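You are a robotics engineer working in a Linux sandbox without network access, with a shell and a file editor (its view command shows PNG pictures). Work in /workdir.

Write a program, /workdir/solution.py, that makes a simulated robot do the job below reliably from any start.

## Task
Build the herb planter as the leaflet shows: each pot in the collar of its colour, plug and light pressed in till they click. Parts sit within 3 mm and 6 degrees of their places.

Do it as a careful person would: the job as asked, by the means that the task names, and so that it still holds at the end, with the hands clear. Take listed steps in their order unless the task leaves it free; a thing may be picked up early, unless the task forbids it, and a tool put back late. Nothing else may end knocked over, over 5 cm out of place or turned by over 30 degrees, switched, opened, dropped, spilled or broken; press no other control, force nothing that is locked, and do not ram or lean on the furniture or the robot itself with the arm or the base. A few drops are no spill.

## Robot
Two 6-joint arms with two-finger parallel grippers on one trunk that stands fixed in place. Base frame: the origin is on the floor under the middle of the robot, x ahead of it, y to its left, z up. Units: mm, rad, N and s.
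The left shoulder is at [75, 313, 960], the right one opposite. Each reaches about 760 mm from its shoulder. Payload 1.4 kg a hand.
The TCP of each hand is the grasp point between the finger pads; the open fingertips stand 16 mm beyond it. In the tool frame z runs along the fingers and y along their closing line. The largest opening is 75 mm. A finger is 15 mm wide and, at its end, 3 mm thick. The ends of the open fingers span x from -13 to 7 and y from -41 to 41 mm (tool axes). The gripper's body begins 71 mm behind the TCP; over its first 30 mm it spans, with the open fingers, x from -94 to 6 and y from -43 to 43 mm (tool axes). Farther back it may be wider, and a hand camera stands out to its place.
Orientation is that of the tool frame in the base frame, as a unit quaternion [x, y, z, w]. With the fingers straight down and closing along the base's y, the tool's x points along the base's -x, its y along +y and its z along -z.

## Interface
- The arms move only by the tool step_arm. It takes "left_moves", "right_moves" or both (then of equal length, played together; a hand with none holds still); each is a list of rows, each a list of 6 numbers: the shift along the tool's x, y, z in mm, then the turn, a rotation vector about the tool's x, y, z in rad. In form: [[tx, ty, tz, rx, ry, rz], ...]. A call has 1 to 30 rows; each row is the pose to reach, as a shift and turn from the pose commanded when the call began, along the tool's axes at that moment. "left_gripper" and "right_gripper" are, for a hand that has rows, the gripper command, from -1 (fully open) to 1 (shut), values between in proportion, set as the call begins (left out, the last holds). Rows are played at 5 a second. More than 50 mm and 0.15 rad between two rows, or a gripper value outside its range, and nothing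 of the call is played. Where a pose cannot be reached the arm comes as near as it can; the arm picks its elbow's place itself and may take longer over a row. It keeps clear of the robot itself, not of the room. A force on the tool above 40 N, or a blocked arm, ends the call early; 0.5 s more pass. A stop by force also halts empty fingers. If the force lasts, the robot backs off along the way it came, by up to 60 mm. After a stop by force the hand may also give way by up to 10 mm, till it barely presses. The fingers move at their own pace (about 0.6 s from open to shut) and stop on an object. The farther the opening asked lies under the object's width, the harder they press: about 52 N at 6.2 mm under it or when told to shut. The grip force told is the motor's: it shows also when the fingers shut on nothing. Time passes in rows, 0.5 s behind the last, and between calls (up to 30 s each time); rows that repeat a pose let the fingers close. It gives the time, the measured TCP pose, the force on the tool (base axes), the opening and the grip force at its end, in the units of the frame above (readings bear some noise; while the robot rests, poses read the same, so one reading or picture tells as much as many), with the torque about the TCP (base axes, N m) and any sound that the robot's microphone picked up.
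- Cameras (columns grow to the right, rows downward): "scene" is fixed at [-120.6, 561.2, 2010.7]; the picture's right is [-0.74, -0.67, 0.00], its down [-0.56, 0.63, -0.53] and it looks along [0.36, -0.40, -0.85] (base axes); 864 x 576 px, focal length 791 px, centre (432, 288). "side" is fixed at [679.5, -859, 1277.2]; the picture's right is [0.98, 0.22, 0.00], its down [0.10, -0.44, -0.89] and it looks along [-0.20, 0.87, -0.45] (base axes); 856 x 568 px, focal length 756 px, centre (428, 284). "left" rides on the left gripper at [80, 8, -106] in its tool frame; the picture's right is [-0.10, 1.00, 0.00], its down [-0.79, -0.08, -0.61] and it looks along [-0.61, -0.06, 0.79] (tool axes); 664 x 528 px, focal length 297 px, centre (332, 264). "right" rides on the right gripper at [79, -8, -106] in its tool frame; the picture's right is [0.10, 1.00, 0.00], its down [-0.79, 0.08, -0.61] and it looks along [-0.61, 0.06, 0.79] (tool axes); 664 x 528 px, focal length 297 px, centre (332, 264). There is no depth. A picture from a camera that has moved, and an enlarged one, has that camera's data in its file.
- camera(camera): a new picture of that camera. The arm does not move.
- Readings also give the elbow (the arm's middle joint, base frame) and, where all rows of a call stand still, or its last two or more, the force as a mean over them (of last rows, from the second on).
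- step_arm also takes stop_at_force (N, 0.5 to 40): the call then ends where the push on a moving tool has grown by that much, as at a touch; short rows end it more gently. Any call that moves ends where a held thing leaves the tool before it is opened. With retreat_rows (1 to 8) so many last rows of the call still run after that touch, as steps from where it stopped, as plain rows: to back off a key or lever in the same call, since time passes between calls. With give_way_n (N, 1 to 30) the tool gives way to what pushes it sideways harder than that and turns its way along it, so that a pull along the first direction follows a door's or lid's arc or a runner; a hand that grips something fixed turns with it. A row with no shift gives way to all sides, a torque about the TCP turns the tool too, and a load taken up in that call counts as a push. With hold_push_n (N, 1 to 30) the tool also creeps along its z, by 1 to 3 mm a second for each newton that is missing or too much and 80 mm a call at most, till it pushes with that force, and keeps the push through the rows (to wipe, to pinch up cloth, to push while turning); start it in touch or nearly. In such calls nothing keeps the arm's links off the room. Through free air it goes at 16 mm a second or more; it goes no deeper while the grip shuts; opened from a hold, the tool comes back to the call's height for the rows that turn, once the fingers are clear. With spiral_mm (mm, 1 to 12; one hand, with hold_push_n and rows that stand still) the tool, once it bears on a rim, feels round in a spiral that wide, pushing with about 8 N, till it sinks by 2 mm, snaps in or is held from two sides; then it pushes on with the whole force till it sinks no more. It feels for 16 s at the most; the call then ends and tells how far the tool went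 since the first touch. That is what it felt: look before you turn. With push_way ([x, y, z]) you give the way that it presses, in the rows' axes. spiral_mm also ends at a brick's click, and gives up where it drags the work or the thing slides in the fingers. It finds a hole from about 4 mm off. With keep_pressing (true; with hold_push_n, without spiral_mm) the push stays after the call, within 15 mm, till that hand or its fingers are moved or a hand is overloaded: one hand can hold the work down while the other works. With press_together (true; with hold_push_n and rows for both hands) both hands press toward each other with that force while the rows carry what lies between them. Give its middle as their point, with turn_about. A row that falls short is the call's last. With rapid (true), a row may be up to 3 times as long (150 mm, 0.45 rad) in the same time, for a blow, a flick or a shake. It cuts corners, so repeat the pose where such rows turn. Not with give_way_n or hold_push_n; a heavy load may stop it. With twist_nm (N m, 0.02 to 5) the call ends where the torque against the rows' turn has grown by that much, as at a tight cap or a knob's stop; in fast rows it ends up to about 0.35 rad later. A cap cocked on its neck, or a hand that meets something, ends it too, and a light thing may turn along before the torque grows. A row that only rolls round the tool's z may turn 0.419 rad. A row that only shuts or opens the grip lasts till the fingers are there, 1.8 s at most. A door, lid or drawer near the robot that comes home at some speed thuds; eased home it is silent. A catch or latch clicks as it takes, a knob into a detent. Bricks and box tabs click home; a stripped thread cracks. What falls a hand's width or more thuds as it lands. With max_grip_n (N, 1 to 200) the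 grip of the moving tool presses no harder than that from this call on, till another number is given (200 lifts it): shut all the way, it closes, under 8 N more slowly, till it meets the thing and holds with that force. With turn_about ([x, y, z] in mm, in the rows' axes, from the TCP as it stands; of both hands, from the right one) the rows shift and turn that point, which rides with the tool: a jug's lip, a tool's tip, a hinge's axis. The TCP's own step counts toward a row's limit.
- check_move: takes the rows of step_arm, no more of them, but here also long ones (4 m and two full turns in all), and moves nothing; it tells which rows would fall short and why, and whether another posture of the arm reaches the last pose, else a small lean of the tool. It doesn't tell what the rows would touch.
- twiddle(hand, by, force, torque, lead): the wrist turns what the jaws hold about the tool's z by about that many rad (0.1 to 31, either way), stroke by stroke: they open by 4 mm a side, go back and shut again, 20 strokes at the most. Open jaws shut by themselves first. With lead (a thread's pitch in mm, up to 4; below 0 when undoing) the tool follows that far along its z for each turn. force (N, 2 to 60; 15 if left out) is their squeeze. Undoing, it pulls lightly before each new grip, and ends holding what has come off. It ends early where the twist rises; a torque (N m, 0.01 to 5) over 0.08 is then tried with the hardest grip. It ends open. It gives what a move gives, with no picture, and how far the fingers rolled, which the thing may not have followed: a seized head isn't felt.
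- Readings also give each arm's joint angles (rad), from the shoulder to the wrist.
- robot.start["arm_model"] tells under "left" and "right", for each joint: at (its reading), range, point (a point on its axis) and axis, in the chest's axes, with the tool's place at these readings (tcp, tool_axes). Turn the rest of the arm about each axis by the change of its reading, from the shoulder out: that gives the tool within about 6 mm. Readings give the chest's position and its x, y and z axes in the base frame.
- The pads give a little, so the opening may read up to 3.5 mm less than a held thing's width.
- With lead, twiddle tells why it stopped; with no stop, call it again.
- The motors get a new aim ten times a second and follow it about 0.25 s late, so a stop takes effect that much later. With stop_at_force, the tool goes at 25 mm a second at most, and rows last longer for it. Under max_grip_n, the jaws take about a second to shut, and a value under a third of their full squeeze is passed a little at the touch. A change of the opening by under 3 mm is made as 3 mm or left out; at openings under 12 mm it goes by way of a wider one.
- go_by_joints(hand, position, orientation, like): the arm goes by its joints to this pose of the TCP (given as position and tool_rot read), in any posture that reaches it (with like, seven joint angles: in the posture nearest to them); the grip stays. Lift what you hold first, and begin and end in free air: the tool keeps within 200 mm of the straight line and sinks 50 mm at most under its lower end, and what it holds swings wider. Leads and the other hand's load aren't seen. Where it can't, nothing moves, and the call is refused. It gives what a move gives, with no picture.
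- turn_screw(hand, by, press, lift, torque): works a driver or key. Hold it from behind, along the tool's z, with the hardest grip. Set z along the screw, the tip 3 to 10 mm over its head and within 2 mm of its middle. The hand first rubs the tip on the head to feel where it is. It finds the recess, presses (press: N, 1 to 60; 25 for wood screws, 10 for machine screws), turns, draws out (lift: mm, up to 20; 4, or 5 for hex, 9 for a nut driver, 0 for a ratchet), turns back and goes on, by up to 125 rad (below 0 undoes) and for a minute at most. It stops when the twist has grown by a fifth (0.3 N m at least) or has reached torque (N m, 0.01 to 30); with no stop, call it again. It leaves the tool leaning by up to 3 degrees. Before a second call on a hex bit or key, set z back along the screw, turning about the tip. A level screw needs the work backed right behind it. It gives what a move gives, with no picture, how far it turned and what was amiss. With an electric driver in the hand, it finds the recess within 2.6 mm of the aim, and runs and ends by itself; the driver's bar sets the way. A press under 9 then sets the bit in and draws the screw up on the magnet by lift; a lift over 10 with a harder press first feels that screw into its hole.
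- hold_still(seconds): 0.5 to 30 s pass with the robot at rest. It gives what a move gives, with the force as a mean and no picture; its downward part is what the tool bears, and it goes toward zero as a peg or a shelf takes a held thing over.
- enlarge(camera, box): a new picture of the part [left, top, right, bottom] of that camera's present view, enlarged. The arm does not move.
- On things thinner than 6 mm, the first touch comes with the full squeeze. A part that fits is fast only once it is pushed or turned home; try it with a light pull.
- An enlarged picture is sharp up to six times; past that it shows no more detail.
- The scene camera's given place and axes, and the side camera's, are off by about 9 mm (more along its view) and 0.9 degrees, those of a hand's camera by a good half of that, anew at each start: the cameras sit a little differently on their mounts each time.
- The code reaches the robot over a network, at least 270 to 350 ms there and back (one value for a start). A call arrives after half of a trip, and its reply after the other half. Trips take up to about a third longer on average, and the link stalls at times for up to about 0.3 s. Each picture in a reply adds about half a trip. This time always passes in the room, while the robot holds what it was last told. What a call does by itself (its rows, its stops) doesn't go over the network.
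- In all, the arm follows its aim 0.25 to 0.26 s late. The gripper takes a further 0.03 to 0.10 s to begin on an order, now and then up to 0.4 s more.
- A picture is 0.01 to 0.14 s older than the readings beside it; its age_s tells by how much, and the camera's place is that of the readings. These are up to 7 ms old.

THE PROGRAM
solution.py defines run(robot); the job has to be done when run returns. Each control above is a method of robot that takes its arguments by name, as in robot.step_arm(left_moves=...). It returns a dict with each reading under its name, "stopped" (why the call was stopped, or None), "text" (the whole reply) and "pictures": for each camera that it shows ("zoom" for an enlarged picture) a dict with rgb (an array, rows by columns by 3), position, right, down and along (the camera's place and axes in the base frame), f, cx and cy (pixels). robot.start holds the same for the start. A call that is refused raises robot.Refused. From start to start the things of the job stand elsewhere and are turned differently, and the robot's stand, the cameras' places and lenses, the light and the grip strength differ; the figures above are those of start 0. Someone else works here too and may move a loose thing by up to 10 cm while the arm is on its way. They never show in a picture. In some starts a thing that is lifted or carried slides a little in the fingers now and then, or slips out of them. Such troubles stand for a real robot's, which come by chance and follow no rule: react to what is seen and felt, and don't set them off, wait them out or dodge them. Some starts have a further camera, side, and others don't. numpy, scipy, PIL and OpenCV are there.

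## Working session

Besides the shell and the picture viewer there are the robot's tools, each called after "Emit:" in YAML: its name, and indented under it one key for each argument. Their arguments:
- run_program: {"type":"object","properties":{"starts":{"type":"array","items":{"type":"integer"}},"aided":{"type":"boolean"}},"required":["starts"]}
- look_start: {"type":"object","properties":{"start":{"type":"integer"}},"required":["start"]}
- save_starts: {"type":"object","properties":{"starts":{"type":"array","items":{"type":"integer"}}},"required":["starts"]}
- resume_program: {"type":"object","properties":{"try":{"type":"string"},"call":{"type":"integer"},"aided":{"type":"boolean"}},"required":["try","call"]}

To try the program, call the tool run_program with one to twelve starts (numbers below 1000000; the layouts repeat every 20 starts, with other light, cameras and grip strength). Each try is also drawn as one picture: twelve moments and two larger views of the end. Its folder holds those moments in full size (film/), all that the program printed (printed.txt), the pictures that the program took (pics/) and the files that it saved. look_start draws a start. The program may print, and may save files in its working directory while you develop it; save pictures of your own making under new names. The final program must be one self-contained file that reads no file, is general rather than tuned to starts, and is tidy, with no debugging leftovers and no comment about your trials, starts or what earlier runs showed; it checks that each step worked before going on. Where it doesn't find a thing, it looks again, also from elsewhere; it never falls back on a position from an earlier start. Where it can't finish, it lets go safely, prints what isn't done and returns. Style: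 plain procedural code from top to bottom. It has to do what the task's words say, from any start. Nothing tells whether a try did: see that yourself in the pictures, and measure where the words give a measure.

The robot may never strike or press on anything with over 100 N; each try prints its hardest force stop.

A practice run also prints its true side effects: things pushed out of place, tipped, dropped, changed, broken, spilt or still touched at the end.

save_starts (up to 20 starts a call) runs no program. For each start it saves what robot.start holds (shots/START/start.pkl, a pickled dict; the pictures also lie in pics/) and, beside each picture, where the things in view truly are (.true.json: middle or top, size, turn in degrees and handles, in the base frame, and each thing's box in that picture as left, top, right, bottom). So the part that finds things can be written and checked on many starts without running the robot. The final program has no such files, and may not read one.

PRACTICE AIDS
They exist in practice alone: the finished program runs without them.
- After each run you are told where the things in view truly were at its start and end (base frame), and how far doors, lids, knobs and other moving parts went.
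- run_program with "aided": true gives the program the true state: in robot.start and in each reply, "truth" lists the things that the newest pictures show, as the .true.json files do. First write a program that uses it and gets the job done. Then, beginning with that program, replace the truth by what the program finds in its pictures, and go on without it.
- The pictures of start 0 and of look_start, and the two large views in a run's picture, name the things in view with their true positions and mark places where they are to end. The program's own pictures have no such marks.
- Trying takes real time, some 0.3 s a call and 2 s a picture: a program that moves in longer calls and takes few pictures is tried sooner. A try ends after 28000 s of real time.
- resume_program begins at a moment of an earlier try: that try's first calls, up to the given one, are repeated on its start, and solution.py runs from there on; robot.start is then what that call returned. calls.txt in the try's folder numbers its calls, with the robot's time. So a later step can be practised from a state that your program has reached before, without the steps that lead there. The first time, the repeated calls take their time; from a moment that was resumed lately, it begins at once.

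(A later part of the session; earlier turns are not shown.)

```bash
cd /workdir; ls; ls src w; wc -l src/*.py; cat src/p1_model.py
```

```text
pics
runs
shots
solution.py
src
start0
w
src:
p1_model.py
p2_world.py
p3_motion.py
p4_find.py
p5_plan.py
p6_steps.py

w:
__pycache__
a.png
b.png
ba.py
ba0.pkl
ba1.pkl
ba2.pkl
ba2.py
ba3.py
c.png
c1.txt
c16.txt
c18.txt
cal.py
cal1.pkl
cal16.pkl
cal18.pkl
cal2.py
cols.py
d.png
dbg.py
dev.py
dim.py
errm.py
fing.py
fing2.py
fing3.py
geo.py
hand.py
handfit.pkl
k1.py
kin.py
lg.sh
lm.py
mk.sh
mont.py
n1.py
n2.py
r1.py
r2.py
r3.pkl
r3.py
r4.py
r5.py
rec.py
rect.py
scenes0.png
scenes12.png
scenes16.png
scenes4.png
scenes8.png
sh.py
sol.py
t1.py
t2.py
vis.py
  319 src/p1_model.py
  345 src/p2_world.py
  148 src/p3_motion.py
  110 src/p4_find.py
  117 src/p5_plan.py
  167 src/p6_steps.py
 1206 total
"""Builds the herb planter: deck, four pots, water gauge, filler plug, light.

The parts' shapes are known; where they are is found in the pictures. Every look
fits the shapes' edges to the pictures, and so corrects the parts' poses, the
cameras' poses and the arms' joint errors together. Units: mm, rad, N.
"""
import collections
import functools
import itertools

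import cv2
import numpy as np
from scipy.spatial import ConvexHull
from scipy.spatial.transform import Rotation

DEG = np.pi / 180
UP = np.array([0., 0., 1.])


class Trouble(Exception):
    """A step that cannot be finished."""


# ---------------------------------------------------------------- poses (4 x 4 matrices)

def turn(vector):
    return cv2.Rodrigues(np.array(vector, float))[0]


def pose(position=(0, 0, 0), axes=np.eye(3)):
    T = np.eye(4)
    T[:3, :3], T[:3, 3] = axes, position
    return T


def upright(x, y, z, yaw=0.):
    return pose((x, y, z), turn([0, 0, yaw]))


def inverse(T):
    return pose(-T[:3, :3].T @ T[:3, 3], T[:3, :3].T)


def carried(T, points):
    return np.asarray(points, float) @ T[:3, :3].T + T[:3, 3]


def shifted(T, by):
    return pose(T[:3, 3] + by, T[:3, :3])


def as_step(T):
    """A pose as six numbers: its shift and its rotation vector."""
    return np.r_[T[:3, 3], Rotation.from_matrix(T[:3, :3]).as_rotvec()]


def unit(v):
    return v / np.maximum(np.linalg.norm(v, axis=-1, keepdims=True), 1e-9)


def tilt_of(T):
    return np.arccos(np.clip(T[2, 2], -1, 1))


def heading_of(T):
    return np.arctan2(T[1, 0], T[0, 0])


# ---------------------------------------------------------------- shapes

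def hull(colour, corners, bevel=0.):
    """A convex solid: the hull of the corners, grown by the bevel."""
    corners = np.array(corners, float)
    h = ConvexHull(corners)
    edges = [corners[np.delete(h.simplices[i], k)]
             for i, near in enumerate(h.neighbors) for k, j in enumerate(near)
             if i < j and h.equations[i, :3] @ h.equations[j, :3] < .9999]
    middle = corners.mean(0)
    return dict(colour=colour, bevel=bevel, edges=edges, middle=middle,
                planes=np.unique(h.equations.round(6), axis=0) - [0, 0, 0, bevel],
                radius=np.linalg.norm(corners - middle, axis=1).max() + 2 * bevel)


def box(colour, xs, ys, zs, bevel=0.):
    spans = [(min(span) + bevel, max(span) - bevel) for span in (xs, ys, zs)]
    return hull(colour, list(itertools.product(*spans)), bevel)


def drum(colour, zs, radii, bore=0., at=(0, 0), bevel=0.):
    """An upright cylinder or cone, with a bore if one is given."""
    radii = np.broadcast_to(radii, 2).astype(float)
    return dict(colour=colour, bevel=bevel, zs=zs, radii=radii, bore=bore,
                middle=np.r_[at, np.mean(zs)], radius=np.hypot(radii.max(), (zs[1] - zs[0]) / 2))


def ring(radius, z, count=16, at=(0, 0)):
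    a = np.arange(count) * 2 * np.pi / count
    return np.c_[at[0] + radius * np.cos(a), at[1] + radius * np.sin(a), np.full(count, z)]


def frame(half_x, half_y, z, at=(0, 0), pitch=20):
    xs, ys = (np.linspace(-h, h, int(2 * h / pitch) + 2) for h in (half_x, half_y))
    points = [(x, y, z) for x in xs for y in ys if abs(x) == half_x or abs(y) == half_y]
    return np.array(points) + np.r_[at, 0]


# Each part's origin is the middle of its foot. The x of trough and deck points to the
# end with the small holes, their y to the back, where the light's socket is.
COLLARS = {"green": (-125, 0), "purple": (-60, 0), "yellow": (5, 0), "orange": (70, 0)}
POTS = {"parsley pot": "orange", "chive pot": "yellow", "thyme pot": "purple", "basil pot": "green"}
GAUGE_HOLE, PLUG_HOLE, SOCKET = (133, 20), (133, -20), (0, 60.4)
RIM, LEDGE, PLATE, COLLAR, BUSH = 70, 62, 5, 14, 9


def part_shapes():
    shapes = {
        "board": [box("board", (-395, 395), (-165, 165), (-11, 0), .5)],
        "trough": [box("white", (-165, 165), (-50, -46), (0, RIM), 1),
                   box("white", (-165, 165), (46, 50), (0, RIM), 1),
                   box("white", (-165, -161), (-50, 50), (0, RIM), 1),
                   box("white", (161, 165), (-50, 50), (0, RIM), 1),
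                   box("white", (-163, 163), (-48, 48), (0, 4)),
                   box("white", (-14.4, 14.4), (49, 70.8), (25, RIM), .5)],
        "deck": [box("deck", (-160, 160), (-45, 45), (0, PLATE))],
        "plug": [drum("blue", (0, 8), (9.2, 10), bevel=.3), drum("blue", (8, 21.2), 13.3, bevel=1)],
        "gauge": [drum("white", (0, 45), 6, bevel=.5), drum("white", (45, 58), 10.5, bevel=.5),
                  drum("glass", (58, 85.6), 6, bevel=.5)],
        "gauge holder": [drum("wood", (0, 46), 13.6, bevel=.5)],
        "light": [box("metal", (-9.8, 9.8), (-5.9, 5.9), (0, 170.5), .8),
                  box("white", (-9.8, 9.8), (-50, 5.9), (170.5, 180), 2),
                  box("white", (-95.1, 95.1), (-76.2, -45), (168.4, 182.2), 5)],
        "light holder": [box("wood", (-16, 16), (-14.5, 14.5), (0, 35), .5)]}
    for pot, colour in POTS.items():
        shapes["deck"] += [drum("dark", (0, PLATE - .01), 22.1, 22, COLLARS[colour]),
                           drum(colour, (PLATE, COLLAR), 25.9, 22, COLLARS[colour], .4)]
        shapes[pot] = [drum(colour, (0, 45), (16.5, 21.3)), drum(colour, (45, 60), 25.45, 22.3, bevel=.5),
                       drum("soil", (46, 57), 22.4)]
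    for at, bore in ((GAUGE_HOLE, 6.5), (PLUG_HOLE, 10.5)):
        shapes["deck"] += [drum("dark", (0, BUSH - .5), bore + .1, bore, at),
                           drum("deck", (PLATE, BUSH), bore + 4, bore + .05, at)]
    shapes["deck"][0]["holes"] = [(s["middle"], s["bore"]) for s in shapes["deck"] if s["colour"] == "dark"]
    return shapes


# Corners of a finger's pieces: x and z in the tool frame, and the finger's thickness there.
FINGER_END = [(-5, 16, 2.6), (5.3, 16, 2.6), (-16, 5, 4.8), (4.8, -8, 7.4), (-25.5, -8, 7.4)]
FINGER_MIDDLE = [(5, -8, 7.6), (-27, -8, 7.6), (7, -38, 22), (-60, -38, 18)]
FINGER_ROOT = [(7, -38, 22), (-60, -38, 18), (7, -66, 32), (-98, -66, 28), (-98, -52, 22)]
HAND_BODY = [box("robot", (-96, 8), (-46, 46), (-92, -66)), box("robot", (-92, -4), (-38, 38), (-205, -92)),
             box("robot", (-10, 80), (-14, 14), (-130, -114)), box("robot", (84, 104), (-24, 24), (-136, -108))]
LINKS = [box("robot", (-45, 45), (-42, 42), (-45, 310)), box("robot", (-75, 40), (-45, 45), (-45, 290)),
         box("robot", (-55, 45), (-45, 45), (-35, 110))]


@functools.lru_cache(None)
def hand_shapes(opening):
    return [hull(colour, [(x, side * (opening / 2 + y), z) for x, z, thick in corners for y in (0, thick)])
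            for colour, corners in (("finger", FINGER_END), ("robot", FINGER_MIDDLE), ("robot", FINGER_ROOT))
            for side in (1, -1)] + HAND_BODY


# Colours: log brightness and its spread; log red/green and log blue/green; their spread
# along and across the way of growing saturation.
COLOURS = {"white": (5.4, .22, .01, -.03, .05, .045), "deck": (4.7, .42, .03, -.03, .05, .045),
           "dark": (3.7, .35, .02, -.04, .09, .06), "finger": (3.9, .4, .02, -.02, .08, .06),
           "board": (4.9, .4, .16, -.25, .06, .045), "wood": (4.9, .3, .24, -.44, .07, .045),
           "soil": (4.3, .4, .17, -.22, .09, .06), "red": (4.9, .35, .55, -.03, .16, .07),
           "green": (4.7, .55, -.46, -.6, .2, .08), "purple": (4.6, .6, .35, .47, .15, .07),
           "yellow": (4.9, .45, .15, -1., .22, .08), "orange": (4.45, .5, .71, -.8, .2, .09),
           "blue": (4.8, .45, -.52, .39, .15, .08)}


def part_marks():
    """For each part: groups of points that show a colour (True) or do not show it (False)."""
    marks = {
        "board": [("board", True, frame(385, 155, 0, pitch=30)), ("board", False, frame(412, 182, 0, pitch=30))],
        "trough": [("white", True, np.vstack([frame(161, 46, RIM), frame(161, 46, 3)])),
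                   ("white", False, np.vstack([frame(172, 57, RIM), frame(172, 57, 0)]))],
        "deck": [(colour, True, ring(24, COLLAR, at=at)) for colour, at in COLLARS.items()]
        + [("deck", True, frame(154, 39, PLATE))],
        "plug": [("blue", True, np.vstack([ring(10, 21, 8), ring(5, 15, 4)])), ("blue", False, ring(22, 16))],
        "gauge": [("white", True, ring(8, 57, 8)), ("red", True, ring(1, 70, 3)),
                  ("white", False, ring(20, 52)), ("red", False, ring(13, 70))],
        "light": [("white", True, frame(89, 11, 180, (0, -60.6), 12)), ("white", True, frame(5, 18, 178, (0, -18), 8)),
                  ("white", False, np.array([p for p in frame(104, 26, 176, (0, -60.6), 12) if abs(p[0]) > 19 or p[1] < -60])),
                  ("white", False, np.array([p for p in frame(19, 24, 176, (0, -8), 8) if p[1] > -30]))]}
    for pot, colour in POTS.items():
        marks[pot] = [(colour, True, ring(24, 59)), (colour, False, ring(14, 60)), (colour, False, ring(36, 56)),
                      ("soil", True, ring(15, 58))]
    return marks


MARKS = part_marks()


def ray_to_solid(solid, eye, ways):
    """How far each ray goes till it meets the solid (inf where it misses)."""
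    if "planes" in solid:
        normals, offsets = solid["planes"][:, :3], solid["planes"][:, 3]
        slope = ways @ normals.T + 1e-12
        t = -(normals @ eye + offsets) / slope
        enter, leave = np.where(slope < 0, t, -np.inf).max(1), np.where(slope > 0, t, np.inf).min(1)
        met = (enter < leave) & (enter > 0)
        for middle, bore in solid.get("holes", ()):
            met &= np.linalg.norm((eye + enter[:, None] * ways - middle)[:, :2], axis=1) > bore + .01
        return np.where(met, enter, np.inf)
    (z0, z1), (r0, r1), bore = solid["zs"], solid["radii"], solid["bore"]
    eye = eye - np.r_[solid["middle"][:2], z0]
    found = []
    for z, radius in ((0, r0), (z1 - z0, r1)):
        t = (z - eye[2]) / (ways[:, 2] + 1e-12)
        off = np.linalg.norm(eye[:2] + t[:, None] * ways[:, :2], axis=1)
        found.append(np.where((off <= radius) & (off >= bore), t, np.inf))
    for radius, taper, sign in ((r0, (r1 - r0) / (z1 - z0), -1), (bore, 0, 1))[:2 if bore else 1]:
        level = radius + taper * eye[2]
        a = ways[:, 0] ** 2 + ways[:, 1] ** 2 - (taper * ways[:, 2]) ** 2 + 1e-12
        b = ways[:, :2] @ eye[:2] - taper * level * ways[:, 2]
        root = b * b - a * (eye[:2] @ eye[:2] - level * level)
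        t = (-b + sign * np.sqrt(np.maximum(root, 0))) / a
        z = eye[2] + t * ways[:, 2]
        found.append(np.where((root > 0) & (z >= 0) & (z <= z1 - z0), t, np.inf))
    return np.where(np.array(found) > 0, found, np.inf).min(0)


def distance_to_solid(solid, points):
    """About how far each point lies outside the solid (below 0: inside)."""
    if "planes" in solid:
        over = points @ solid["planes"][:, :3].T + solid["planes"][:, 3]
    else:
        off = np.linalg.norm(points[:, :2] - solid["middle"][:2], axis=1)
        over = np.c_[off - np.interp(points[:, 2], solid["zs"], solid["radii"]),
                     solid["zs"][0] - points[:, 2], points[:, 2] - solid["zs"][1]]
    two = np.sort(over, axis=1)[:, -2:]
    return np.where(two[:, 0] > 0, np.minimum(np.hypot(*two.T), 1.25 * two[:, 1]), two[:, 1])


def edge_points(solid, eye, pitch):
    """Points along the solid's edges and outline as seen from the eye: places, tangents, edge numbers."""
    bevel, lines, runs = solid["bevel"], solid.get("edges", []), []
    if "zs" in solid:
        (z0, z1), (r0, r1), bore, at = solid["zs"], solid["radii"], solid["bore"], solid["middle"][:2]
        ends = [(r0 - bevel, z0 + bevel), (r1 - bevel, z1 - bevel)]
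        for radius, z in ends + [(bore + bevel, z) for _, z in ends if bore]:
            circle = ring(1, 0, max(12, int(2 * np.pi * radius / pitch)))
            runs.append((circle * radius + np.r_[at, z], np.cross(UP, circle)))
        e = eye - np.r_[at, z0]
        half = np.arccos(np.clip((r0 + (r1 - r0) / (z1 - z0) * e[2]) / np.hypot(*e[:2]), -1, 1))
        lines = [np.array([np.r_[at + radius * np.array([np.cos(a), np.sin(a)]), z] for radius, z in ends])
                 for a in np.arctan2(e[1], e[0]) + np.array([-half, half])]
    for a, b in lines:
        count = max(2, int(np.linalg.norm(b - a) / pitch))
        share = (np.arange(count) + .5) / count * .92 + .04
        runs.append((a + share[:, None] * (b - a), np.tile(unit(b - a), (count, 1))))
    return (np.vstack([r[0] for r in runs]), np.vstack([r[1] for r in runs]),
            np.concatenate([np.full(len(r[0]), k) for k, r in enumerate(runs)]))


# ---------------------------------------------------------------- the arms

SIDES = {"left": 1, "right": -1}
OTHER = {"left": "right", "right": "left"}
UPPER_ARM, FOREARM, FOREARM_SLANT = 264., np.hypot(245, 60), np.arctan2(60, 245)
SHOULDER_OUT, WRIST, WRIST_TO_TCP = 20., 74., np.array([44., 0, 166.3])
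TOOL_AHEAD = np.array([[0, 0, 1], [0, 1, 0], [-1, 0, 0.]])
JOINT_LOW = np.array([-2.4, -1.4, .72, -1.42, -1.4, -1.93])    # for planning: the elbow keeps some bend
JOINT_HIGH = np.array([2.4, 1.9, 2.6, 1.42, 1.4, 1.93])
JOINT_SPARE = np.array([.1, .1, .36, .1, .1, .1])              # how much farther the joints may be commanded


def arm_chain(hand, q):
    """The tool's pose at the joint angles q, and each joint's point and axis."""
    base = POSE[hand + " mount"][:3, :3] @ turn([0, 0, q[0]])
    upper = base @ turn([0, q[1], 0])
    fore = upper @ turn([0, q[2] - FOREARM_SLANT, 0])
    wrist = upper @ turn([0, q[2] + q[3] - np.pi / 2, 0])
    tool = wrist @ turn([0, 0, q[4]]) @ TOOL_AHEAD @ turn([0, 0, q[5]])
    points = np.cumsum([POSE[hand + " mount"][:3, 3], base[:, 0] * SHOULDER_OUT, upper[:, 2] * UPPER_ARM, fore[:, 2] * FOREARM,
                        wrist[:, 0] * WRIST, np.zeros(3)], axis=0)
    axes = np.array([base[:, 2], base[:, 1], base[:, 1], base[:, 1], wrist[:, 2], tool[:, 2]])
    return pose(points[5] + tool @ WRIST_TO_TCP, tool), points, axes


def arm_solids(hand, q, opening):
    """The hand's and the arm's solids, as (pose, solid)."""
    T, points, axes = arm_chain(hand, q)
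    solids = [(T, solid) for solid in hand_shapes(round(opening, 1))]
    for start, end, link in zip(points[1:], points[2:], LINKS):
        along = unit(end - start)
        solids.append((pose(start, np.c_[np.cross(axes[1], along), axes[1], along]), link))
    return solids


def joints_for(hand, T):
    """Joint angles for a tool pose; out of reach, the elbow comes out straight."""
    T = inverse(POSE[hand + " mount"]) @ T
    w = T[:3, 3] - T[:3, :3] @ WRIST_TO_TCP
    swing = np.arctan2(w[1], w[0])
    tool = turn([0, 0, -swing]) @ T[:3, :3]
    pitch, yaw = np.arctan2(-tool[2, 2], tool[0, 2]), np.arcsin(np.clip(tool[1, 2], -1, 1))
    rest = (turn([0, pitch, 0]) @ turn([0, 0, yaw]) @ TOOL_AHEAD).T @ tool
    out, up = np.hypot(w[0], w[1]) - SHOULDER_OUT - WRIST * np.cos(pitch), w[2] + WRIST * np.sin(pitch)
    bend = np.arccos(np.clip((out ** 2 + up ** 2 - UPPER_ARM ** 2 - FOREARM ** 2) / (2 * UPPER_ARM * FOREARM), -1, 1))
    shoulder = np.arctan2(out, up) - np.arctan2(FOREARM * np.sin(bend), UPPER_ARM + FOREARM * np.cos(bend))
    elbow = bend + FOREARM_SLANT
    return np.array([swing, shoulder, elbow, pitch - shoulder - elbow + np.pi / 2, yaw,
                     np.arctan2(rest[1, 0], rest[0, 0])])


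def jacobian(hand, q):
    """Speed of the TCP and turn of the tool (base axes) for each joint."""
    T, points, axes = arm_chain(hand, q)
    return np.vstack([np.cross(axes, T[:3, 3] - points).T, axes.T])


def leaning(heading, lean):
    """Tool axes with the closing line level and the fingers leaning from straight down toward the heading."""
    return turn([0, 0, heading]) @ turn([0, -lean, 0]) @ np.diag([-1., 1, -1])
```

```bash
cd /workdir; cat src/p2_world.py
```

```text
# ---------------------------------------------------------------- what is known of the world
# Every thing has a pose in its parent's frame and six unknowns (for an arm: its joint
# errors). DOUBT is the covariance of all the unknowns.

THINGS = ["left", "right", "left mount", "right mount", "left camera", "right camera", "scene camera", "side camera", *part_shapes()]
SLOT = {name: slice(6 * k, 6 * k + 6) for k, name in enumerate(THINGS)}
DOUBT = np.zeros((6 * len(THINGS),) * 2)
POSE, PARENT, SHAPES = {}, {}, {}
READ, JOINTS, JOINT_ERROR, COMMAND, SAG, LAST_VIEW = {}, {}, {}, {}, {}, {}
HEARD = []


def where(name):
    if name in SIDES:
        return arm_chain(name, JOINTS[name] + JOINT_ERROR[name])[0]
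    return POSE[name] if PARENT[name] is None else where(PARENT[name]) @ POSE[name]


def twists(name):
    """How the thing moves (speed at the base's origin, turn) with each unknown."""
    if name in SIDES:
        motion = twists(name + " mount")
        _, points, axes = arm_chain(name, JOINTS[name] + JOINT_ERROR[name])
        motion[:, SLOT[name]] = np.vstack([np.cross(points, axes).T, axes.T])
        return motion
    motion = twists(PARENT[name]) if PARENT[name] else np.zeros((6, len(DOUBT)))
    T = where(name)
    motion[:, SLOT[name]] = np.block([[T[:3, :3], np.cross(T[:3, 3], T[:3, :3].T).T], [np.zeros((3, 3)), T[:3, :3]]])
    return motion


def loosen(name, shift, angle):
    """Admits that the thing may have moved by so many mm and degrees (one number, or one for each axis)."""
    DOUBT[SLOT[name], SLOT[name]] += np.diag(np.r_[np.broadcast_to(shift, 3), np.broadcast_to(angle, 3) * DEG] ** 2)


def loosen_arm(hand, shift, angle):
    to_joints = np.linalg.pinv(jacobian(hand, JOINTS[hand]) / np.r_[[shift] * 3, [angle * DEG] * 3][:, None])
    DOUBT[SLOT[hand], SLOT[hand]] += to_joints @ to_joints.T


def set_thing(name, parent, T, shift, angle):
    """Puts a thing at the pose T (base frame); from now on it moves with the parent."""
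    PARENT[name], POSE[name] = parent, inverse(where(parent)) @ T if parent else T
    DOUBT[SLOT[name], :] = DOUBT[:, SLOT[name]] = 0
    loosen(name, shift, angle)


def forget(name):
    POSE.pop(name, None)
    PARENT.pop(name, None)


def placed_things():
    return [name for name in SHAPES if name in POSE]


def solids_of(*names):
    """The solids of these things and arms, as (pose, solid)."""
    solids = []
    for name in names:
        if name in SIDES:
            solids += arm_solids(name, JOINTS[name] + JOINT_ERROR[name], READ[name + "_grip_width"])
        else:
            T = where(name)
            solids += [(T, solid) for solid in SHAPES[name]]
    return solids


def correct(change):
    for name in THINGS:
        step = change[SLOT[name]]
        if name in SIDES:
            JOINT_ERROR[name] = JOINT_ERROR[name] + step
        elif name in POSE:
            POSE[name] = POSE[name] @ pose(step[:3], turn(step[3:]))


def take_readings(reply):
    READ.update(reply)
    HEARD.append(reply["text"])
    for hand, side in SIDES.items():
        q = reply[hand + "_joint angles"]
        q = np.array([-side * q[0], q[1], q[3], q[4], side * (q[5] - np.pi / 2), -side * q[6]])
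        moved = np.abs(q - JOINTS.get(hand, q))
        DOUBT[SLOT[hand], SLOT[hand]] += np.diag((np.minimum(moved, .004) * [.4, .4, .4, .7, .7, .7]) ** 2
                                                 + moved * .004 ** 2)
        JOINTS[hand] = q


def camera_pose(picture):
    axes = Rotation.from_matrix(np.c_[picture["right"], picture["down"], picture["along"]])
    return pose(picture["position"], axes.as_matrix())


def start_world(start):
    for table in (POSE, PARENT, SHAPES, READ, JOINTS, LAST_VIEW, HEARD):
        table.clear()
    DOUBT[:] = 0
    SHAPES.update(part_shapes())
    for hand in SIDES:
        points = np.array(start["arm_model"][hand]["point"])
        set_thing(hand + " mount", None, pose(np.r_[points[0, :2], points[1, 2]] + start["chest position"]), 12, (.4, 1, 0))
        loosen(hand, np.array([.7, 1, 1]) * DEG, (3, 2, 2.2))
        JOINT_ERROR[hand], SAG[hand] = np.zeros(6), np.zeros(6)
    take_readings(start)
    for hand in SIDES:
        COMMAND[hand] = JOINTS[hand]
        drift = twists(hand)[:3] + np.cross(twists(hand)[3:].T, where(hand)[:3, 3]).T
        DOUBT[:] -= DOUBT @ drift.T @ np.linalg.inv(drift @ DOUBT @ drift.T + 5 ** 2 * np.eye(3)) @ drift @ DOUBT
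    for camera, picture in start["pictures"].items():
        on_hand = camera in SIDES
        set_thing(camera + " camera", camera if on_hand else None, camera_pose(picture),
                  (5, 5, 8) if on_hand else (9, 9, 14), .45 if on_hand else .8)
        LAST_VIEW[camera] = dict(picture, camera=camera)


# ---------------------------------------------------------------- pictures

def photograph(robot, camera):
    LAST_VIEW[camera] = dict(robot.camera(camera=camera)["pictures"][camera], camera=camera)
    return LAST_VIEW[camera]


def pixels_of(picture, points):
    """Column, row and depth of points (base frame) in the picture."""
    local = carried(inverse(where(picture["camera"] + " camera")), points)
    centre = np.array([picture["cx"], picture["cy"]]) - .5
    return local[..., :2] / np.maximum(local[..., 2:], 1.) * picture["f"] + centre, local[..., 2]


def in_picture(picture, points, border=3):
    pixels, depth = pixels_of(picture, points)
    size = np.array(picture["rgb"].shape[1::-1])
    return (pixels > border).all(-1) & (pixels < size - 1 - border).all(-1) & (depth > 15)


def close_up(robot, camera, point, radius):
    """An enlarged picture of what lies within the radius round the point."""
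    view = LAST_VIEW[camera]
    size = np.array(view["rgb"].shape[1::-1])
    middle, depth = pixels_of(view, point)
    half = size / 2 * np.clip(2 * radius * view["f"] / max(depth, 1) / size[1], 1 / 5, 1)
    middle = np.clip(middle, half, size - half)
    reply = robot.enlarge(camera=camera, box=[int(v) for v in np.r_[middle - half, middle + half]])
    return dict(reply["pictures"]["zoom"], camera=camera)


def first_hits(eye, ways, solids):
    """For each ray: the distance to the first solid, and that solid's number (-1: none)."""
    nearest, number = np.full(len(ways), np.inf), np.full(len(ways), -1)
    for k, (T, solid) in enumerate(solids):
        to_middle = carried(T, solid["middle"]) - eye
        near = np.nonzero(to_middle @ to_middle - (ways @ to_middle) ** 2 < (solid["radius"] + .5) ** 2)[0]
        if len(near):
            t = ray_to_solid(solid, carried(inverse(T), eye), ways[near] @ T[:3, :3])
            first = t < nearest[near]
            nearest[near[first]], number[near[first]] = t[first], k
    return nearest, number


def rays_through(picture, pixels):
    flat = (pixels - [picture["cx"] - .5, picture["cy"] - .5]) / picture["f"]
    return unit(np.c_[flat, np.ones(len(flat))]) @ where(picture["camera"] + " camera")[:3, :3].T


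def colour_gap(rgb, colour):
    """How unlike the colour each pixel is, in spreads. Glass, metal and the unknown look like anything."""
    if colour not in COLOURS:
        return np.full(rgb.shape[:-1], 2.5)
    bright, bright_spread, red, blue, along, across = COLOURS[colour]
    logs = np.log(rgb + 12.)
    a, b = logs[..., 0] - logs[..., 1] - red, logs[..., 2] - logs[..., 1] - blue
    c, s = unit(np.array([red, blue]))
    return np.sqrt(((logs.mean(-1) - bright) / bright_spread) ** 2
                   + ((a * c + b * s) / along) ** 2 + ((b * c - a * s) / across) ** 2)


def sample(image, pixels):
    pixels = pixels.astype(np.float32)
    return cv2.remap(image, pixels[..., 0], pixels[..., 1], cv2.INTER_LINEAR)


def expected_edges(picture, names):
    """Points where the picture should show a colour edge of the named things, as a dict of arrays."""
    C = where(picture["camera"] + " camera")
    eye, rows = C[:3, 3], []
    owners, solids = zip(*[(name, solid) for name in [*SIDES, *placed_things()] for solid in solids_of(name)])
    for number, (name, (T, solid)) in enumerate(zip(owners, solids)):
        if name not in names or solid["colour"] == "robot":
            continue
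        own_eye = carried(inverse(T), eye)
        pitch = np.clip(7 * np.linalg.norm(own_eye - solid["middle"]) / picture["f"], 1.2, 8)
        points, tangents, edge = edge_points(solid, own_eye, pitch)
        for sign in (1, -1):
            outward = sign * unit(np.cross(tangents, points - own_eye))
            X = carried(T, points + solid["bevel"] * outward)
            columns = [X, tangents @ T[:3, :3].T, outward @ T[:3, :3].T, np.full(len(X), number), edge + 40 * number,
                       np.full(len(X), solid["bevel"]), np.full(len(X), THINGS.index(name))]
            shown = in_picture(picture, X)
            rows.append([column[shown] for column in columns])
    X, tangents, outward, number, edge, bevel, thing = (np.concatenate(column) for column in zip(*rows))
    pixel, depth = pixels_of(picture, X)
    normal = unit(pixels_of(picture, X + .1 * tangents)[0] - pixel) @ [[0, 1], [-1, 0]]
    normal *= np.sign(((pixels_of(picture, X + .1 * outward)[0] - pixel) * normal).sum(1))[:, None]
    scale, far = picture["f"] / depth, np.linalg.norm(X - eye, axis=1)
    aside = np.maximum(1., (.3 + .45 * bevel) * scale)[:, None] * normal
    t, hit = first_hits(eye, rays_through(picture, np.vstack([pixel - aside, pixel + aside, pixel])), solids)
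    t, hit = t.reshape(3, -1), hit.reshape(3, -1)
    inner, outer = np.array([s["colour"] for _, s in solids] + ["unknown"])[hit[:2]]
    keep = ((hit[0] == number) & (inner != outer) & ~np.isin(outer, ["robot", "finger"]) & (np.abs(t[0] - far) < 25 + 5 * bevel)
            & (t[2] > far - 2 - 4 * bevel) & (t[1] > far - 6 - 4 * bevel) & (inner != "dark"))
    keep &= ~(((inner == "white") | (outer == "white")) & (np.abs(t[1] - far) < 4 + 4 * bevel) & (inner != "glass"))   # in a contact's shade
    table = dict(X=X, pixel=pixel, normal=normal, scale=scale, edge=edge, thing=thing, inner=inner, outer=outer)
    return {key: value[keep] for key, value in table.items()}


def edge_candidates(picture, edges, reach, most=5):
    """The likeliest real edges across each expected one: their offsets in pixels and their merits."""
    if "smooth" not in picture:
        picture["smooth"] = cv2.GaussianBlur(picture["rgb"].astype(np.float32), (0, 0), .7)
    steps = np.arange(-np.ceil(reach.max()) - 4, np.ceil(reach.max()) + 4.1, .5)
    line = edges["pixel"][:, None] + steps[None, :, None] * edges["normal"][:, None]
    along = (edges["normal"] @ [[0, 1], [-1, 0]])[:, None]
    rgb = sum(sample(picture["smooth"], line + k * along) for k in (-1.3, 0, 1.3)) / 3
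    gaps = np.zeros((2,) + rgb.shape[:2])
    for gap, colours in zip(gaps, (edges["inner"], edges["outer"])):
        for colour in set(colours):
            gap[colours == colour] = np.minimum(colour_gap(rgb[colours == colour], colour), 9)
    strength = np.linalg.norm(rgb[:, 5:-1] - rgb[:, 1:-5], axis=2)
    before, here, after = strength[:, :-2], strength[:, 1:-1], strength[:, 2:]
    inside, outside = gaps[:, :, :-8], gaps[:, :, 8:]
    change = outside[0] - inside[0] + inside[1] - outside[1]
    change[~np.isin(edges["inner"], list(COLOURS))] += 1.5
    merit = (np.clip(change / 4, 0, 1) * np.clip((here - 8) / 25, 0, 1)
             / (1 + (inside[0] / 4.5) ** 4) / (1 + (outside[1] / 6) ** 4))
    merit *= (here >= before) & (here > after) & (np.abs(steps[4:-4]) <= reach[:, None])
    offset = steps[4:-4] + .25 * np.clip((before - after) / np.minimum(before - 2 * here + after, -1e-6), -1, 1)
    best = np.argsort(-merit, axis=1)[:, :most]
    return np.take_along_axis(offset, best, 1), np.take_along_axis(merit, best, 1)


def pixel_slopes(picture, edges):
    """How far each expected edge moves across itself, in pixels, with each unknown."""
    camera = picture["camera"] + " camera"
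    C = where(camera)
    local = carried(inverse(C), edges["X"])
    g = np.c_[edges["normal"], -(edges["normal"] * local[:, :2]).sum(1) / local[:, 2]] @ C[:3, :3].T
    g = np.c_[g, np.cross(edges["X"], g)] * edges["scale"][:, None]
    slopes = np.zeros((len(g), len(DOUBT)))
    for k in set(edges["thing"]):
        slopes[edges["thing"] == k] = g[edges["thing"] == k] @ (twists(THINGS[k]) - twists(camera))
    return slopes


def best_match(A, offsets, merits, noise, weight, done, starts):
    """Finds the change y that brings the most edges (A y) onto candidates; y + done has a unit prior."""
    def refine(y, blurs):
        for blur in blurs:
            spread = np.hypot(noise, blur * np.linalg.norm(A, axis=1))
            miss = offsets - (A @ y)[:, None]
            pull = merits / (1 + (miss / (2 * spread[:, None])) ** 2) ** 2
            w = pull.max(1) * weight / spread ** 2
            target = np.take_along_axis(offsets, pull.argmax(1)[:, None], 1)[:, 0]
            information = A.T @ (A * w[:, None]) + np.eye(len(y))
            y = np.linalg.solve(information, A.T @ (w * target) - done)
        return 3 * (pull.max(1) * weight).sum() - ((y + done) ** 2).sum() / 2, y, information

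    guesses = np.random.default_rng(0).normal(size=(starts, A.shape[1]))
    found = [refine(np.zeros(A.shape[1]), blurs) for blurs in ([.03, .01, 0, 0], [.3, .2, .1, .06, .03, .01, 0, 0])]
    found += [refine(guess, [.3, .2, .1, .06, .03, .01, 0, 0]) for guess in guesses]
    return max(found, key=lambda f: f[0])[1:]


def fit(pictures, names, rounds=3):
    """Corrects the world by the pictures. Tells, for each named thing, the share of its edges that were found."""
    scales = np.sqrt(np.diag(DOUBT)) + 1e-9
    values, vectors = np.linalg.eigh(DOUBT / np.outer(scales, scales))
    root = scales[:, None] * vectors[:, values > 1e-9] * np.sqrt(values[values > 1e-9])
    done, left_over = np.zeros(root.shape[1]), np.eye(root.shape[1])
    for round_ in range(rounds):
        rows = []
        for picture in pictures:
            edges = picture["edges"] = expected_edges(picture, names)
            if len(edges["X"]) < 5:
                continue
            A = pixel_slopes(picture, edges) @ root
            noise = np.hypot(.3, .15 * edges["scale"])
            spread = np.linalg.norm(A, axis=1) * .4 ** round_
            offsets, merits = edge_candidates(picture, edges, np.minimum(3 * spread + 3 * noise + 1.5, 90))
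            _, group, count = np.unique(edges["edge"], return_inverse=True, return_counts=True)
            rows.append((A, offsets, merits, noise, count[group] ** -.5, edges["thing"]))
        if not rows:
            return {name: 0. for name in names}
        A, offsets, merits, noise, weight, thing = (np.concatenate(column) for column in zip(*rows))
        values, vectors = np.linalg.eigh(A.T @ (A * (weight / noise ** 2)[:, None]))
        seen = vectors[:, values > .01]
        y, information = best_match(A @ seen, offsets, merits, noise, weight, done @ seen, 24 if round_ == 0 else 0)
        correct(root @ seen @ y)
        done += seen @ y
        left_over = np.eye(len(done)) + seen @ (np.linalg.inv(information) - np.eye(len(y))) @ seen.T
    DOUBT[:] = root @ left_over @ root.T
    found = ((np.abs(offsets - (A @ seen @ y)[:, None]) < 3 * noise[:, None]) & (merits > .15)).any(1)
    return {name: found[thing == THINGS.index(name)].sum() / ((thing == THINGS.index(name)).sum() + 8) for name in names}


def colour_map(picture, colour):
    """How well each pixel shows the colour, leaving out what the things found so far account for."""
    height, width = picture["rgb"].shape[:2]
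    pixels = np.mgrid[2:width:4, 2:height:4].T
    solids = solids_of(*SIDES, *placed_things())
    hit = first_hits(where(picture["camera"] + " camera")[:3, 3], rays_through(picture, pixels.reshape(-1, 2)), solids)[1]
    shown = np.array([s["colour"] for _, s in solids] + ["unknown"])[hit].reshape(pixels.shape[:2])
    known = cv2.resize(cv2.dilate(np.uint8(np.isin(shown, [colour, "robot"])), np.ones((3, 3))), (width, height))
    return np.float32(np.where(known, .35, 1) / (1 + (colour_gap(picture["rgb"], colour) / 2.8) ** 6))


def search(picture, name, base, half_size, pitch, headings):
    """The part's likeliest poses in the picture, best first, as (score, pose).

    They are sought upright on the plane of the pose `base`, within half_size round its origin."""
    points = np.vstack([group[2] for group in MARKS[name]])
    pad = int(np.hypot(points[:, 0], points[:, 1]).max() / pitch) + 2
    nx, ny = (int(h / pitch) for h in half_size)
    grid = np.stack(np.meshgrid(np.arange(-nx - pad, nx + pad + 1), np.arange(-ny - pad, ny + pad + 1), [0],
                                indexing="ij"), -1)[:, :, 0] * float(pitch)
    maps = {colour: colour_map(picture, colour) for colour in {mark[0] for mark in MARKS[name]}}
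    layers = {(colour, z): sample(maps[colour], pixels_of(picture, carried(base, grid + z * UP))[0])
              for colour, _, group in MARKS[name] for z in set(group[:, 2])}
    found = []
    for heading in headings:
        score = 1.
        for colour, shows, group in MARKS[name]:
            cells = np.round(group @ turn([0, 0, heading]).T / pitch).astype(int) + pad
            share = sum(layers[colour, z][i:i + 2 * nx + 1, j:j + 2 * ny + 1]
                        for (i, j, _), z in zip(cells, group[:, 2])) / len(group)
            score = score * (share if shows else 1 - share)
        for _ in range(3):
            i, j = np.unravel_index(score.argmax(), score.shape)
            found.append((score[i, j] ** (1 / len(MARKS[name])),
                          base @ upright((i - nx) * pitch, (j - ny) * pitch, 0, heading)))
            score[max(i - 8, 0):i + 9, max(j - 8, 0):j + 9] = 0
    return sorted(found, key=lambda f: -f[0])
```

```bash
cd /workdir; cat src/p3_motion.py src/p4_find.py
```

```text
# ---------------------------------------------------------------- moving

STIFFNESS = np.array([80., 80, 80, 11, 11, 11]) * 1000      # of the joints, N mm per rad
DITHER = np.array([.010, .031, -.019, -.020, .016, .014])    # shakes the joints free of their friction
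OPEN = 75.
BEHIND_BOARD = hull("robot", [(x, y, z) for x in (-260, 260) for y, z in ((172, -20), (330, 260), (500, 260), (500, -20))])


def aim_for(hand, T):
    """The joint readings at which the tool truly is at T."""
    return joints_for(hand, T) - JOINT_ERROR[hand]


def slack(hand, T):
    """How far the nearest joint stays from its limit at the pose T (below 0: out of reach)."""
    q = aim_for(hand, T)
    return min((q - JOINT_LOW).min(), (JOINT_HIGH - q).min())


def subdivide(hand, path, step, angle):
    """The path of joint angles without its start, in steps of at most so many mm and rad."""
    rows = []
    for a, b in zip(path, path[1:]):
        gap = as_step(inverse(arm_chain(hand, a)[0]) @ arm_chain(hand, b)[0])
        count = int(max(np.linalg.norm(gap[:3]) / step, np.linalg.norm(gap[3:]) / angle, np.abs(b - a).max() / angle))
        rows += list(np.linspace(a, b, count + 2)[1:])
    return rows


def play(robot, hand, path, **options):
    """Commands these joint angles in turn. Tells why it was stopped, if it was."""
    rows = subdivide(hand, [COMMAND[hand], *np.clip(path, JOINT_LOW - JOINT_SPARE, JOINT_HIGH + JOINT_SPARE)], 45, .142)
    for first in range(0, len(rows), 30):
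        origin, part = inverse(arm_chain(hand, COMMAND[hand])[0]), rows[first:first + 30]
        moves = [as_step(origin @ arm_chain(hand, q)[0]).tolist() for q in part]
        take_readings(robot.step_arm(**{hand + "_moves": moves}, **options))
        COMMAND[hand] = part[-1]
        if READ["stopped"] or "out of reach" in READ["text"]:
            COMMAND[hand] = JOINTS[hand]
            return READ["stopped"] or "out of reach"
    return None


def set_grip(robot, hand, opening, force=200):
    """Sets the opening, or shuts (opening 0) with the force. Tells the opening that comes of it."""
    play(robot, hand, [COMMAND[hand]] * 8, max_grip_n=force, **{hand + "_gripper": 1 - 2 * min(opening, OPEN) / OPEN})
    return READ[hand + "_grip_width"]


def dithered(path, size, fade=12):
    """The path with a dither on it that dies away at the end."""
    path = list(path) + [path[-1]] * fade
    return [q + DITHER * size * (-1) ** k * min(1, (len(path) - 1 - k) / fade) for k, q in enumerate(path)]


def line_to(hand, T, step):
    """Joint commands that take the tool straight from where it is to T."""
    start = where(hand)
    gap = as_step(inverse(start) @ T)
    count = int(max(np.linalg.norm(gap[:3]), np.linalg.norm(gap[3:]) * 300) / step) + 1
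    return [aim_for(hand, start @ pose(gap[:3] * s, turn(gap[3:] * s))) - SAG[hand]
            for s in np.linspace(0, 1, count + 1)[1:]]


def glide(robot, hand, T, step=4, size=1.):
    """Goes straight and slowly to T, dithering lightly."""
    return play(robot, hand, dithered(line_to(hand, T, step), size, 6))


def settle(robot, hand, T, tolerance=1.5, size=1.5, points=((0, 0, 0),), tries=4):
    """Dithers in free air till these points of the tool are where they are at the pose T."""
    for _ in range(tries):
        play(robot, hand, dithered(line_to(hand, T, 8), size))
        SAG[hand] = np.clip(SAG[hand] + .6 * (JOINTS[hand] - aim_for(hand, T)), -.07, .07)
        if np.linalg.norm(carried(where(hand), points) - carried(T, points), axis=1).max() < tolerance:
            return


def push_for(hand, point, force):
    """How far the joints must be commanded beyond where they are to exert the force at the point."""
    _, points, axes = arm_chain(hand, JOINTS[hand] + JOINT_ERROR[hand])
    return np.cross(axes, point - points) @ force / STIFFNESS


def outline(solids):
    for _, solid in solids:
        if "outline" not in solid:
            solid["outline"] = edge_points(solid, np.array([999., 0, 0]), 7)[0]
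    return np.vstack([carried(T, solid["outline"]) for T, solid in solids])


def clearance(solids, obstacles, least=40.):
    """The least distance between two sets of solids, or `least` if it is more."""
    middles = np.array([np.r_[carried(T, s["middle"]), s["radius"]] for T, s in solids + obstacles])
    ours, theirs = middles[:len(solids), None], middles[None, len(solids):]
    close = np.linalg.norm((ours - theirs)[..., :3], axis=2) < (ours + theirs)[..., 3] + least
    solids, obstacles = list(itertools.compress(solids, close.any(1))), list(itertools.compress(obstacles, close.any(0)))
    for group, others in ((solids, obstacles), (obstacles, solids)) if solids else ():
        points = outline(others)
        for T, solid in group:
            near = points[((points - carried(T, solid["middle"])) ** 2).sum(1) < (solid["radius"] + max(least, 0)) ** 2]
            if len(near):
                least = min(least, distance_to_solid(solid, carried(inverse(T), near)).min() - solid["bevel"] * ("zs" in solid))
    return least


def load_of(hand):
    return [name for name in placed_things() if PARENT[name] == hand]


def obstacles_for(hand, but=()):
    """What the hand must keep clear of, apart from the other arm."""
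    solids = solids_of(*[name for name in placed_things() if name not in but and PARENT[name] != hand])
    return solids + [(where("board"), BEHIND_BOARD)] if "board" in POSE else solids


def travel(robot, hand, goal):
    """Takes the tool, with what it holds, through free air to the pose."""
    obstacles, other, start = obstacles_for(hand), solids_of(OTHER[hand]), where(hand)

    def room_at(q):
        T = arm_chain(hand, q + JOINT_ERROR[hand])[0]
        load = [(T @ POSE[name], solid) for name in load_of(hand) for solid in SHAPES[name]]
        solids = arm_solids(hand, q + JOINT_ERROR[hand], READ[hand + "_grip_width"]) + load
        return clearance(solids, obstacles, clearance(solids, other, 60) - 20), T[:3, 3]

    ends = [room_at(aim_for(hand, T)) for T in (start, goal)]
    best = (-np.inf, None)
    for up, back in ((0, 0), (30, 0), (60, 0), (0, 60), (60, 60), (110, 40), (110, 120), (180, 80), (180, 200), (260, 200)):
        vias = [shifted(T, up * UP + back * unit((where(hand + " mount") - T)[:3, 3] * [1, 1, 0])) for T in (start, goal)]
        path = [aim_for(hand, T) for T in (start, *[T for T in vias if slack(hand, T) > -.1], goal)]
        spare = np.inf
        for q in subdivide(hand, path, 20, .08):
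            room, point = room_at(q)
            spare = min(spare, room + 2 - min(22, *[end + .25 * np.linalg.norm(point - at) for end, at in ends]))
            if spare < best[0]:
                break
        best = max(best, (spare, path), key=lambda b: b[0])
        if spare >= 0:
            break
    if best[0] < -14 or slack(hand, goal) < -.15:
        raise Trouble(f"the {hand} arm has no free way")
    path = [q - SAG[hand] for q in best[1] for _ in range(2)]
    stopped = play(robot, hand, subdivide(hand, path, 20 if load_of(hand) else 30, .07 if load_of(hand) else .1))
    if stopped:
        raise Trouble(f"the {hand} arm was stopped: {stopped}")


# ---------------------------------------------------------------- finding the parts

# For each part as it stands on the board: the height of its foot, the headings it is sought at,
# and how much it may differ from standing level there (mm, degrees).
ALL_ROUND = np.arange(0, 360, 4) * DEG
STANDING = {"trough": (0, ALL_ROUND[46:], .3, .1), "deck": (12, ALL_ROUND, .5, .2), "light": (0, ALL_ROUND, 2, 2),
            "gauge": (2, [0], .7, 2), "plug": (0, [0], .3, .3), **{pot: (0, [0], .3, .3) for pot in POTS}}
FOUND = .45


def cameras():
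    return [camera for camera in ("left", "right", "scene", "side") if camera in LAST_VIEW]


def anchors():
    return [name for name in placed_things() if "holder" not in name]


def pictures_of(robot, point, radius, which=None):
    """Close-ups of the place from all cameras that face it."""
    return [close_up(robot, camera, point, radius) for camera in which or cameras()
            if in_picture(LAST_VIEW[camera], point, 10)]


def stand(name, T):
    """Enters a part as standing on the board at about T."""
    _, headings, lift, tilt = STANDING[name]
    set_thing(name, "board", T, (7, 7, lift), (tilt, tilt, 3 * (len(headings) > 1)))
    if name + " holder" in SHAPES:
        set_thing(name + " holder", name, shifted(T, -STANDING[name][0] * UP), 0, 0)


def best_fit(pictures, name, guesses, enter):
    """Tries the guesses of a thing's pose, and keeps the one that the pictures bear out best, if any."""
    def snapshot():
        return dict(POSE), dict(PARENT), dict(JOINT_ERROR), DOUBT.copy()

    def restore(state):
        for table, saved in zip((POSE, PARENT, JOINT_ERROR), state):
            table.clear()
            table.update(saved)
        DOUBT[:] = state[3]

    before = snapshot()
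    best = (FOUND, before)
    for guess in guesses:
        enter(name, guess)
        best = max(best, (fit(pictures, [name])[name], snapshot()), key=lambda b: b[0])
        restore(before)
        if best[0] > .7:
            break
    restore(best[1])
    return best[1] is not before


def find(pictures, name):
    """Seeks the part on and round the board."""
    forget(name)
    forget(name + " holder")
    height, headings = STANDING[name][:2]
    base = shifted(where("board"), height * UP)
    if name == "trough":
        headings = headings + 88 * DEG
    guesses = sorted((guess for picture in pictures
                      for guess in search(picture, name, base, (450, 200), 3, headings)[:2] if guess[0] > .4),
                     key=lambda guess: -guess[0])
    return best_fit(pictures, name, [T for _, T in guesses[:6]], stand)


def lookout(hand, number):
    """Poses high above the near edge of the work: 0 is out of the way, from the others the camera overlooks it."""
    side = SIDES[hand]
    x, y, heading = ((170, 535, 65), (345, 380, -15), (360, 170, -10), (400, 300, 0))[number]
    return pose((x, side * y, 1030), leaning(side * heading * DEG, 20 * DEG))


def find_board(picture):
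    guesses = sorted((search(picture, "board", upright(550, 0, z), (250, 350), 8, ALL_ROUND[46:])[0]
                      for z in range(660, 880, 20)), key=lambda guess: -guess[0])
    return best_fit([picture], "board", [T for _, T in guesses[:4]],
                    lambda name, T: set_thing(name, None, T, (30, 30, 40), (.1, .1, 3)))


def overview(robot, camera):
    """Close-ups of the two halves of the board from a fixed camera."""
    return [close_up(robot, camera, carried(where("board"), (x, 0, 50)), 210) for x in (-200, 200)]


def survey(robot):
    """Finds the board and every part, and calibrates the cameras on them and on the fingertips."""
    for hand in SIDES:
        travel(robot, hand, lookout(hand, 0))
    if not any(find_board(photograph(robot, camera)) for camera in cameras()[2:] * 2):
        raise Trouble("the board was not found")
    for number in range(4):
        pictures = [] if number else overview(robot, "scene")
        for hand in SIDES if number else ():
            travel(robot, hand, lookout(hand, number))
            fit([close_up(robot, hand, where(hand)[:3, 3], 48)], [hand])
        pictures += [photograph(robot, camera) for camera in cameras() if number and camera != "scene"]
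        for picture in pictures:
            fit([picture], anchors(), 4)
        for name in STANDING:
            if name not in POSE:
                find(pictures, name)
        if number and all(name in POSE for name in STANDING):
            return
    raise Trouble("not found: " + ", ".join(name for name in STANDING if name not in POSE))
```

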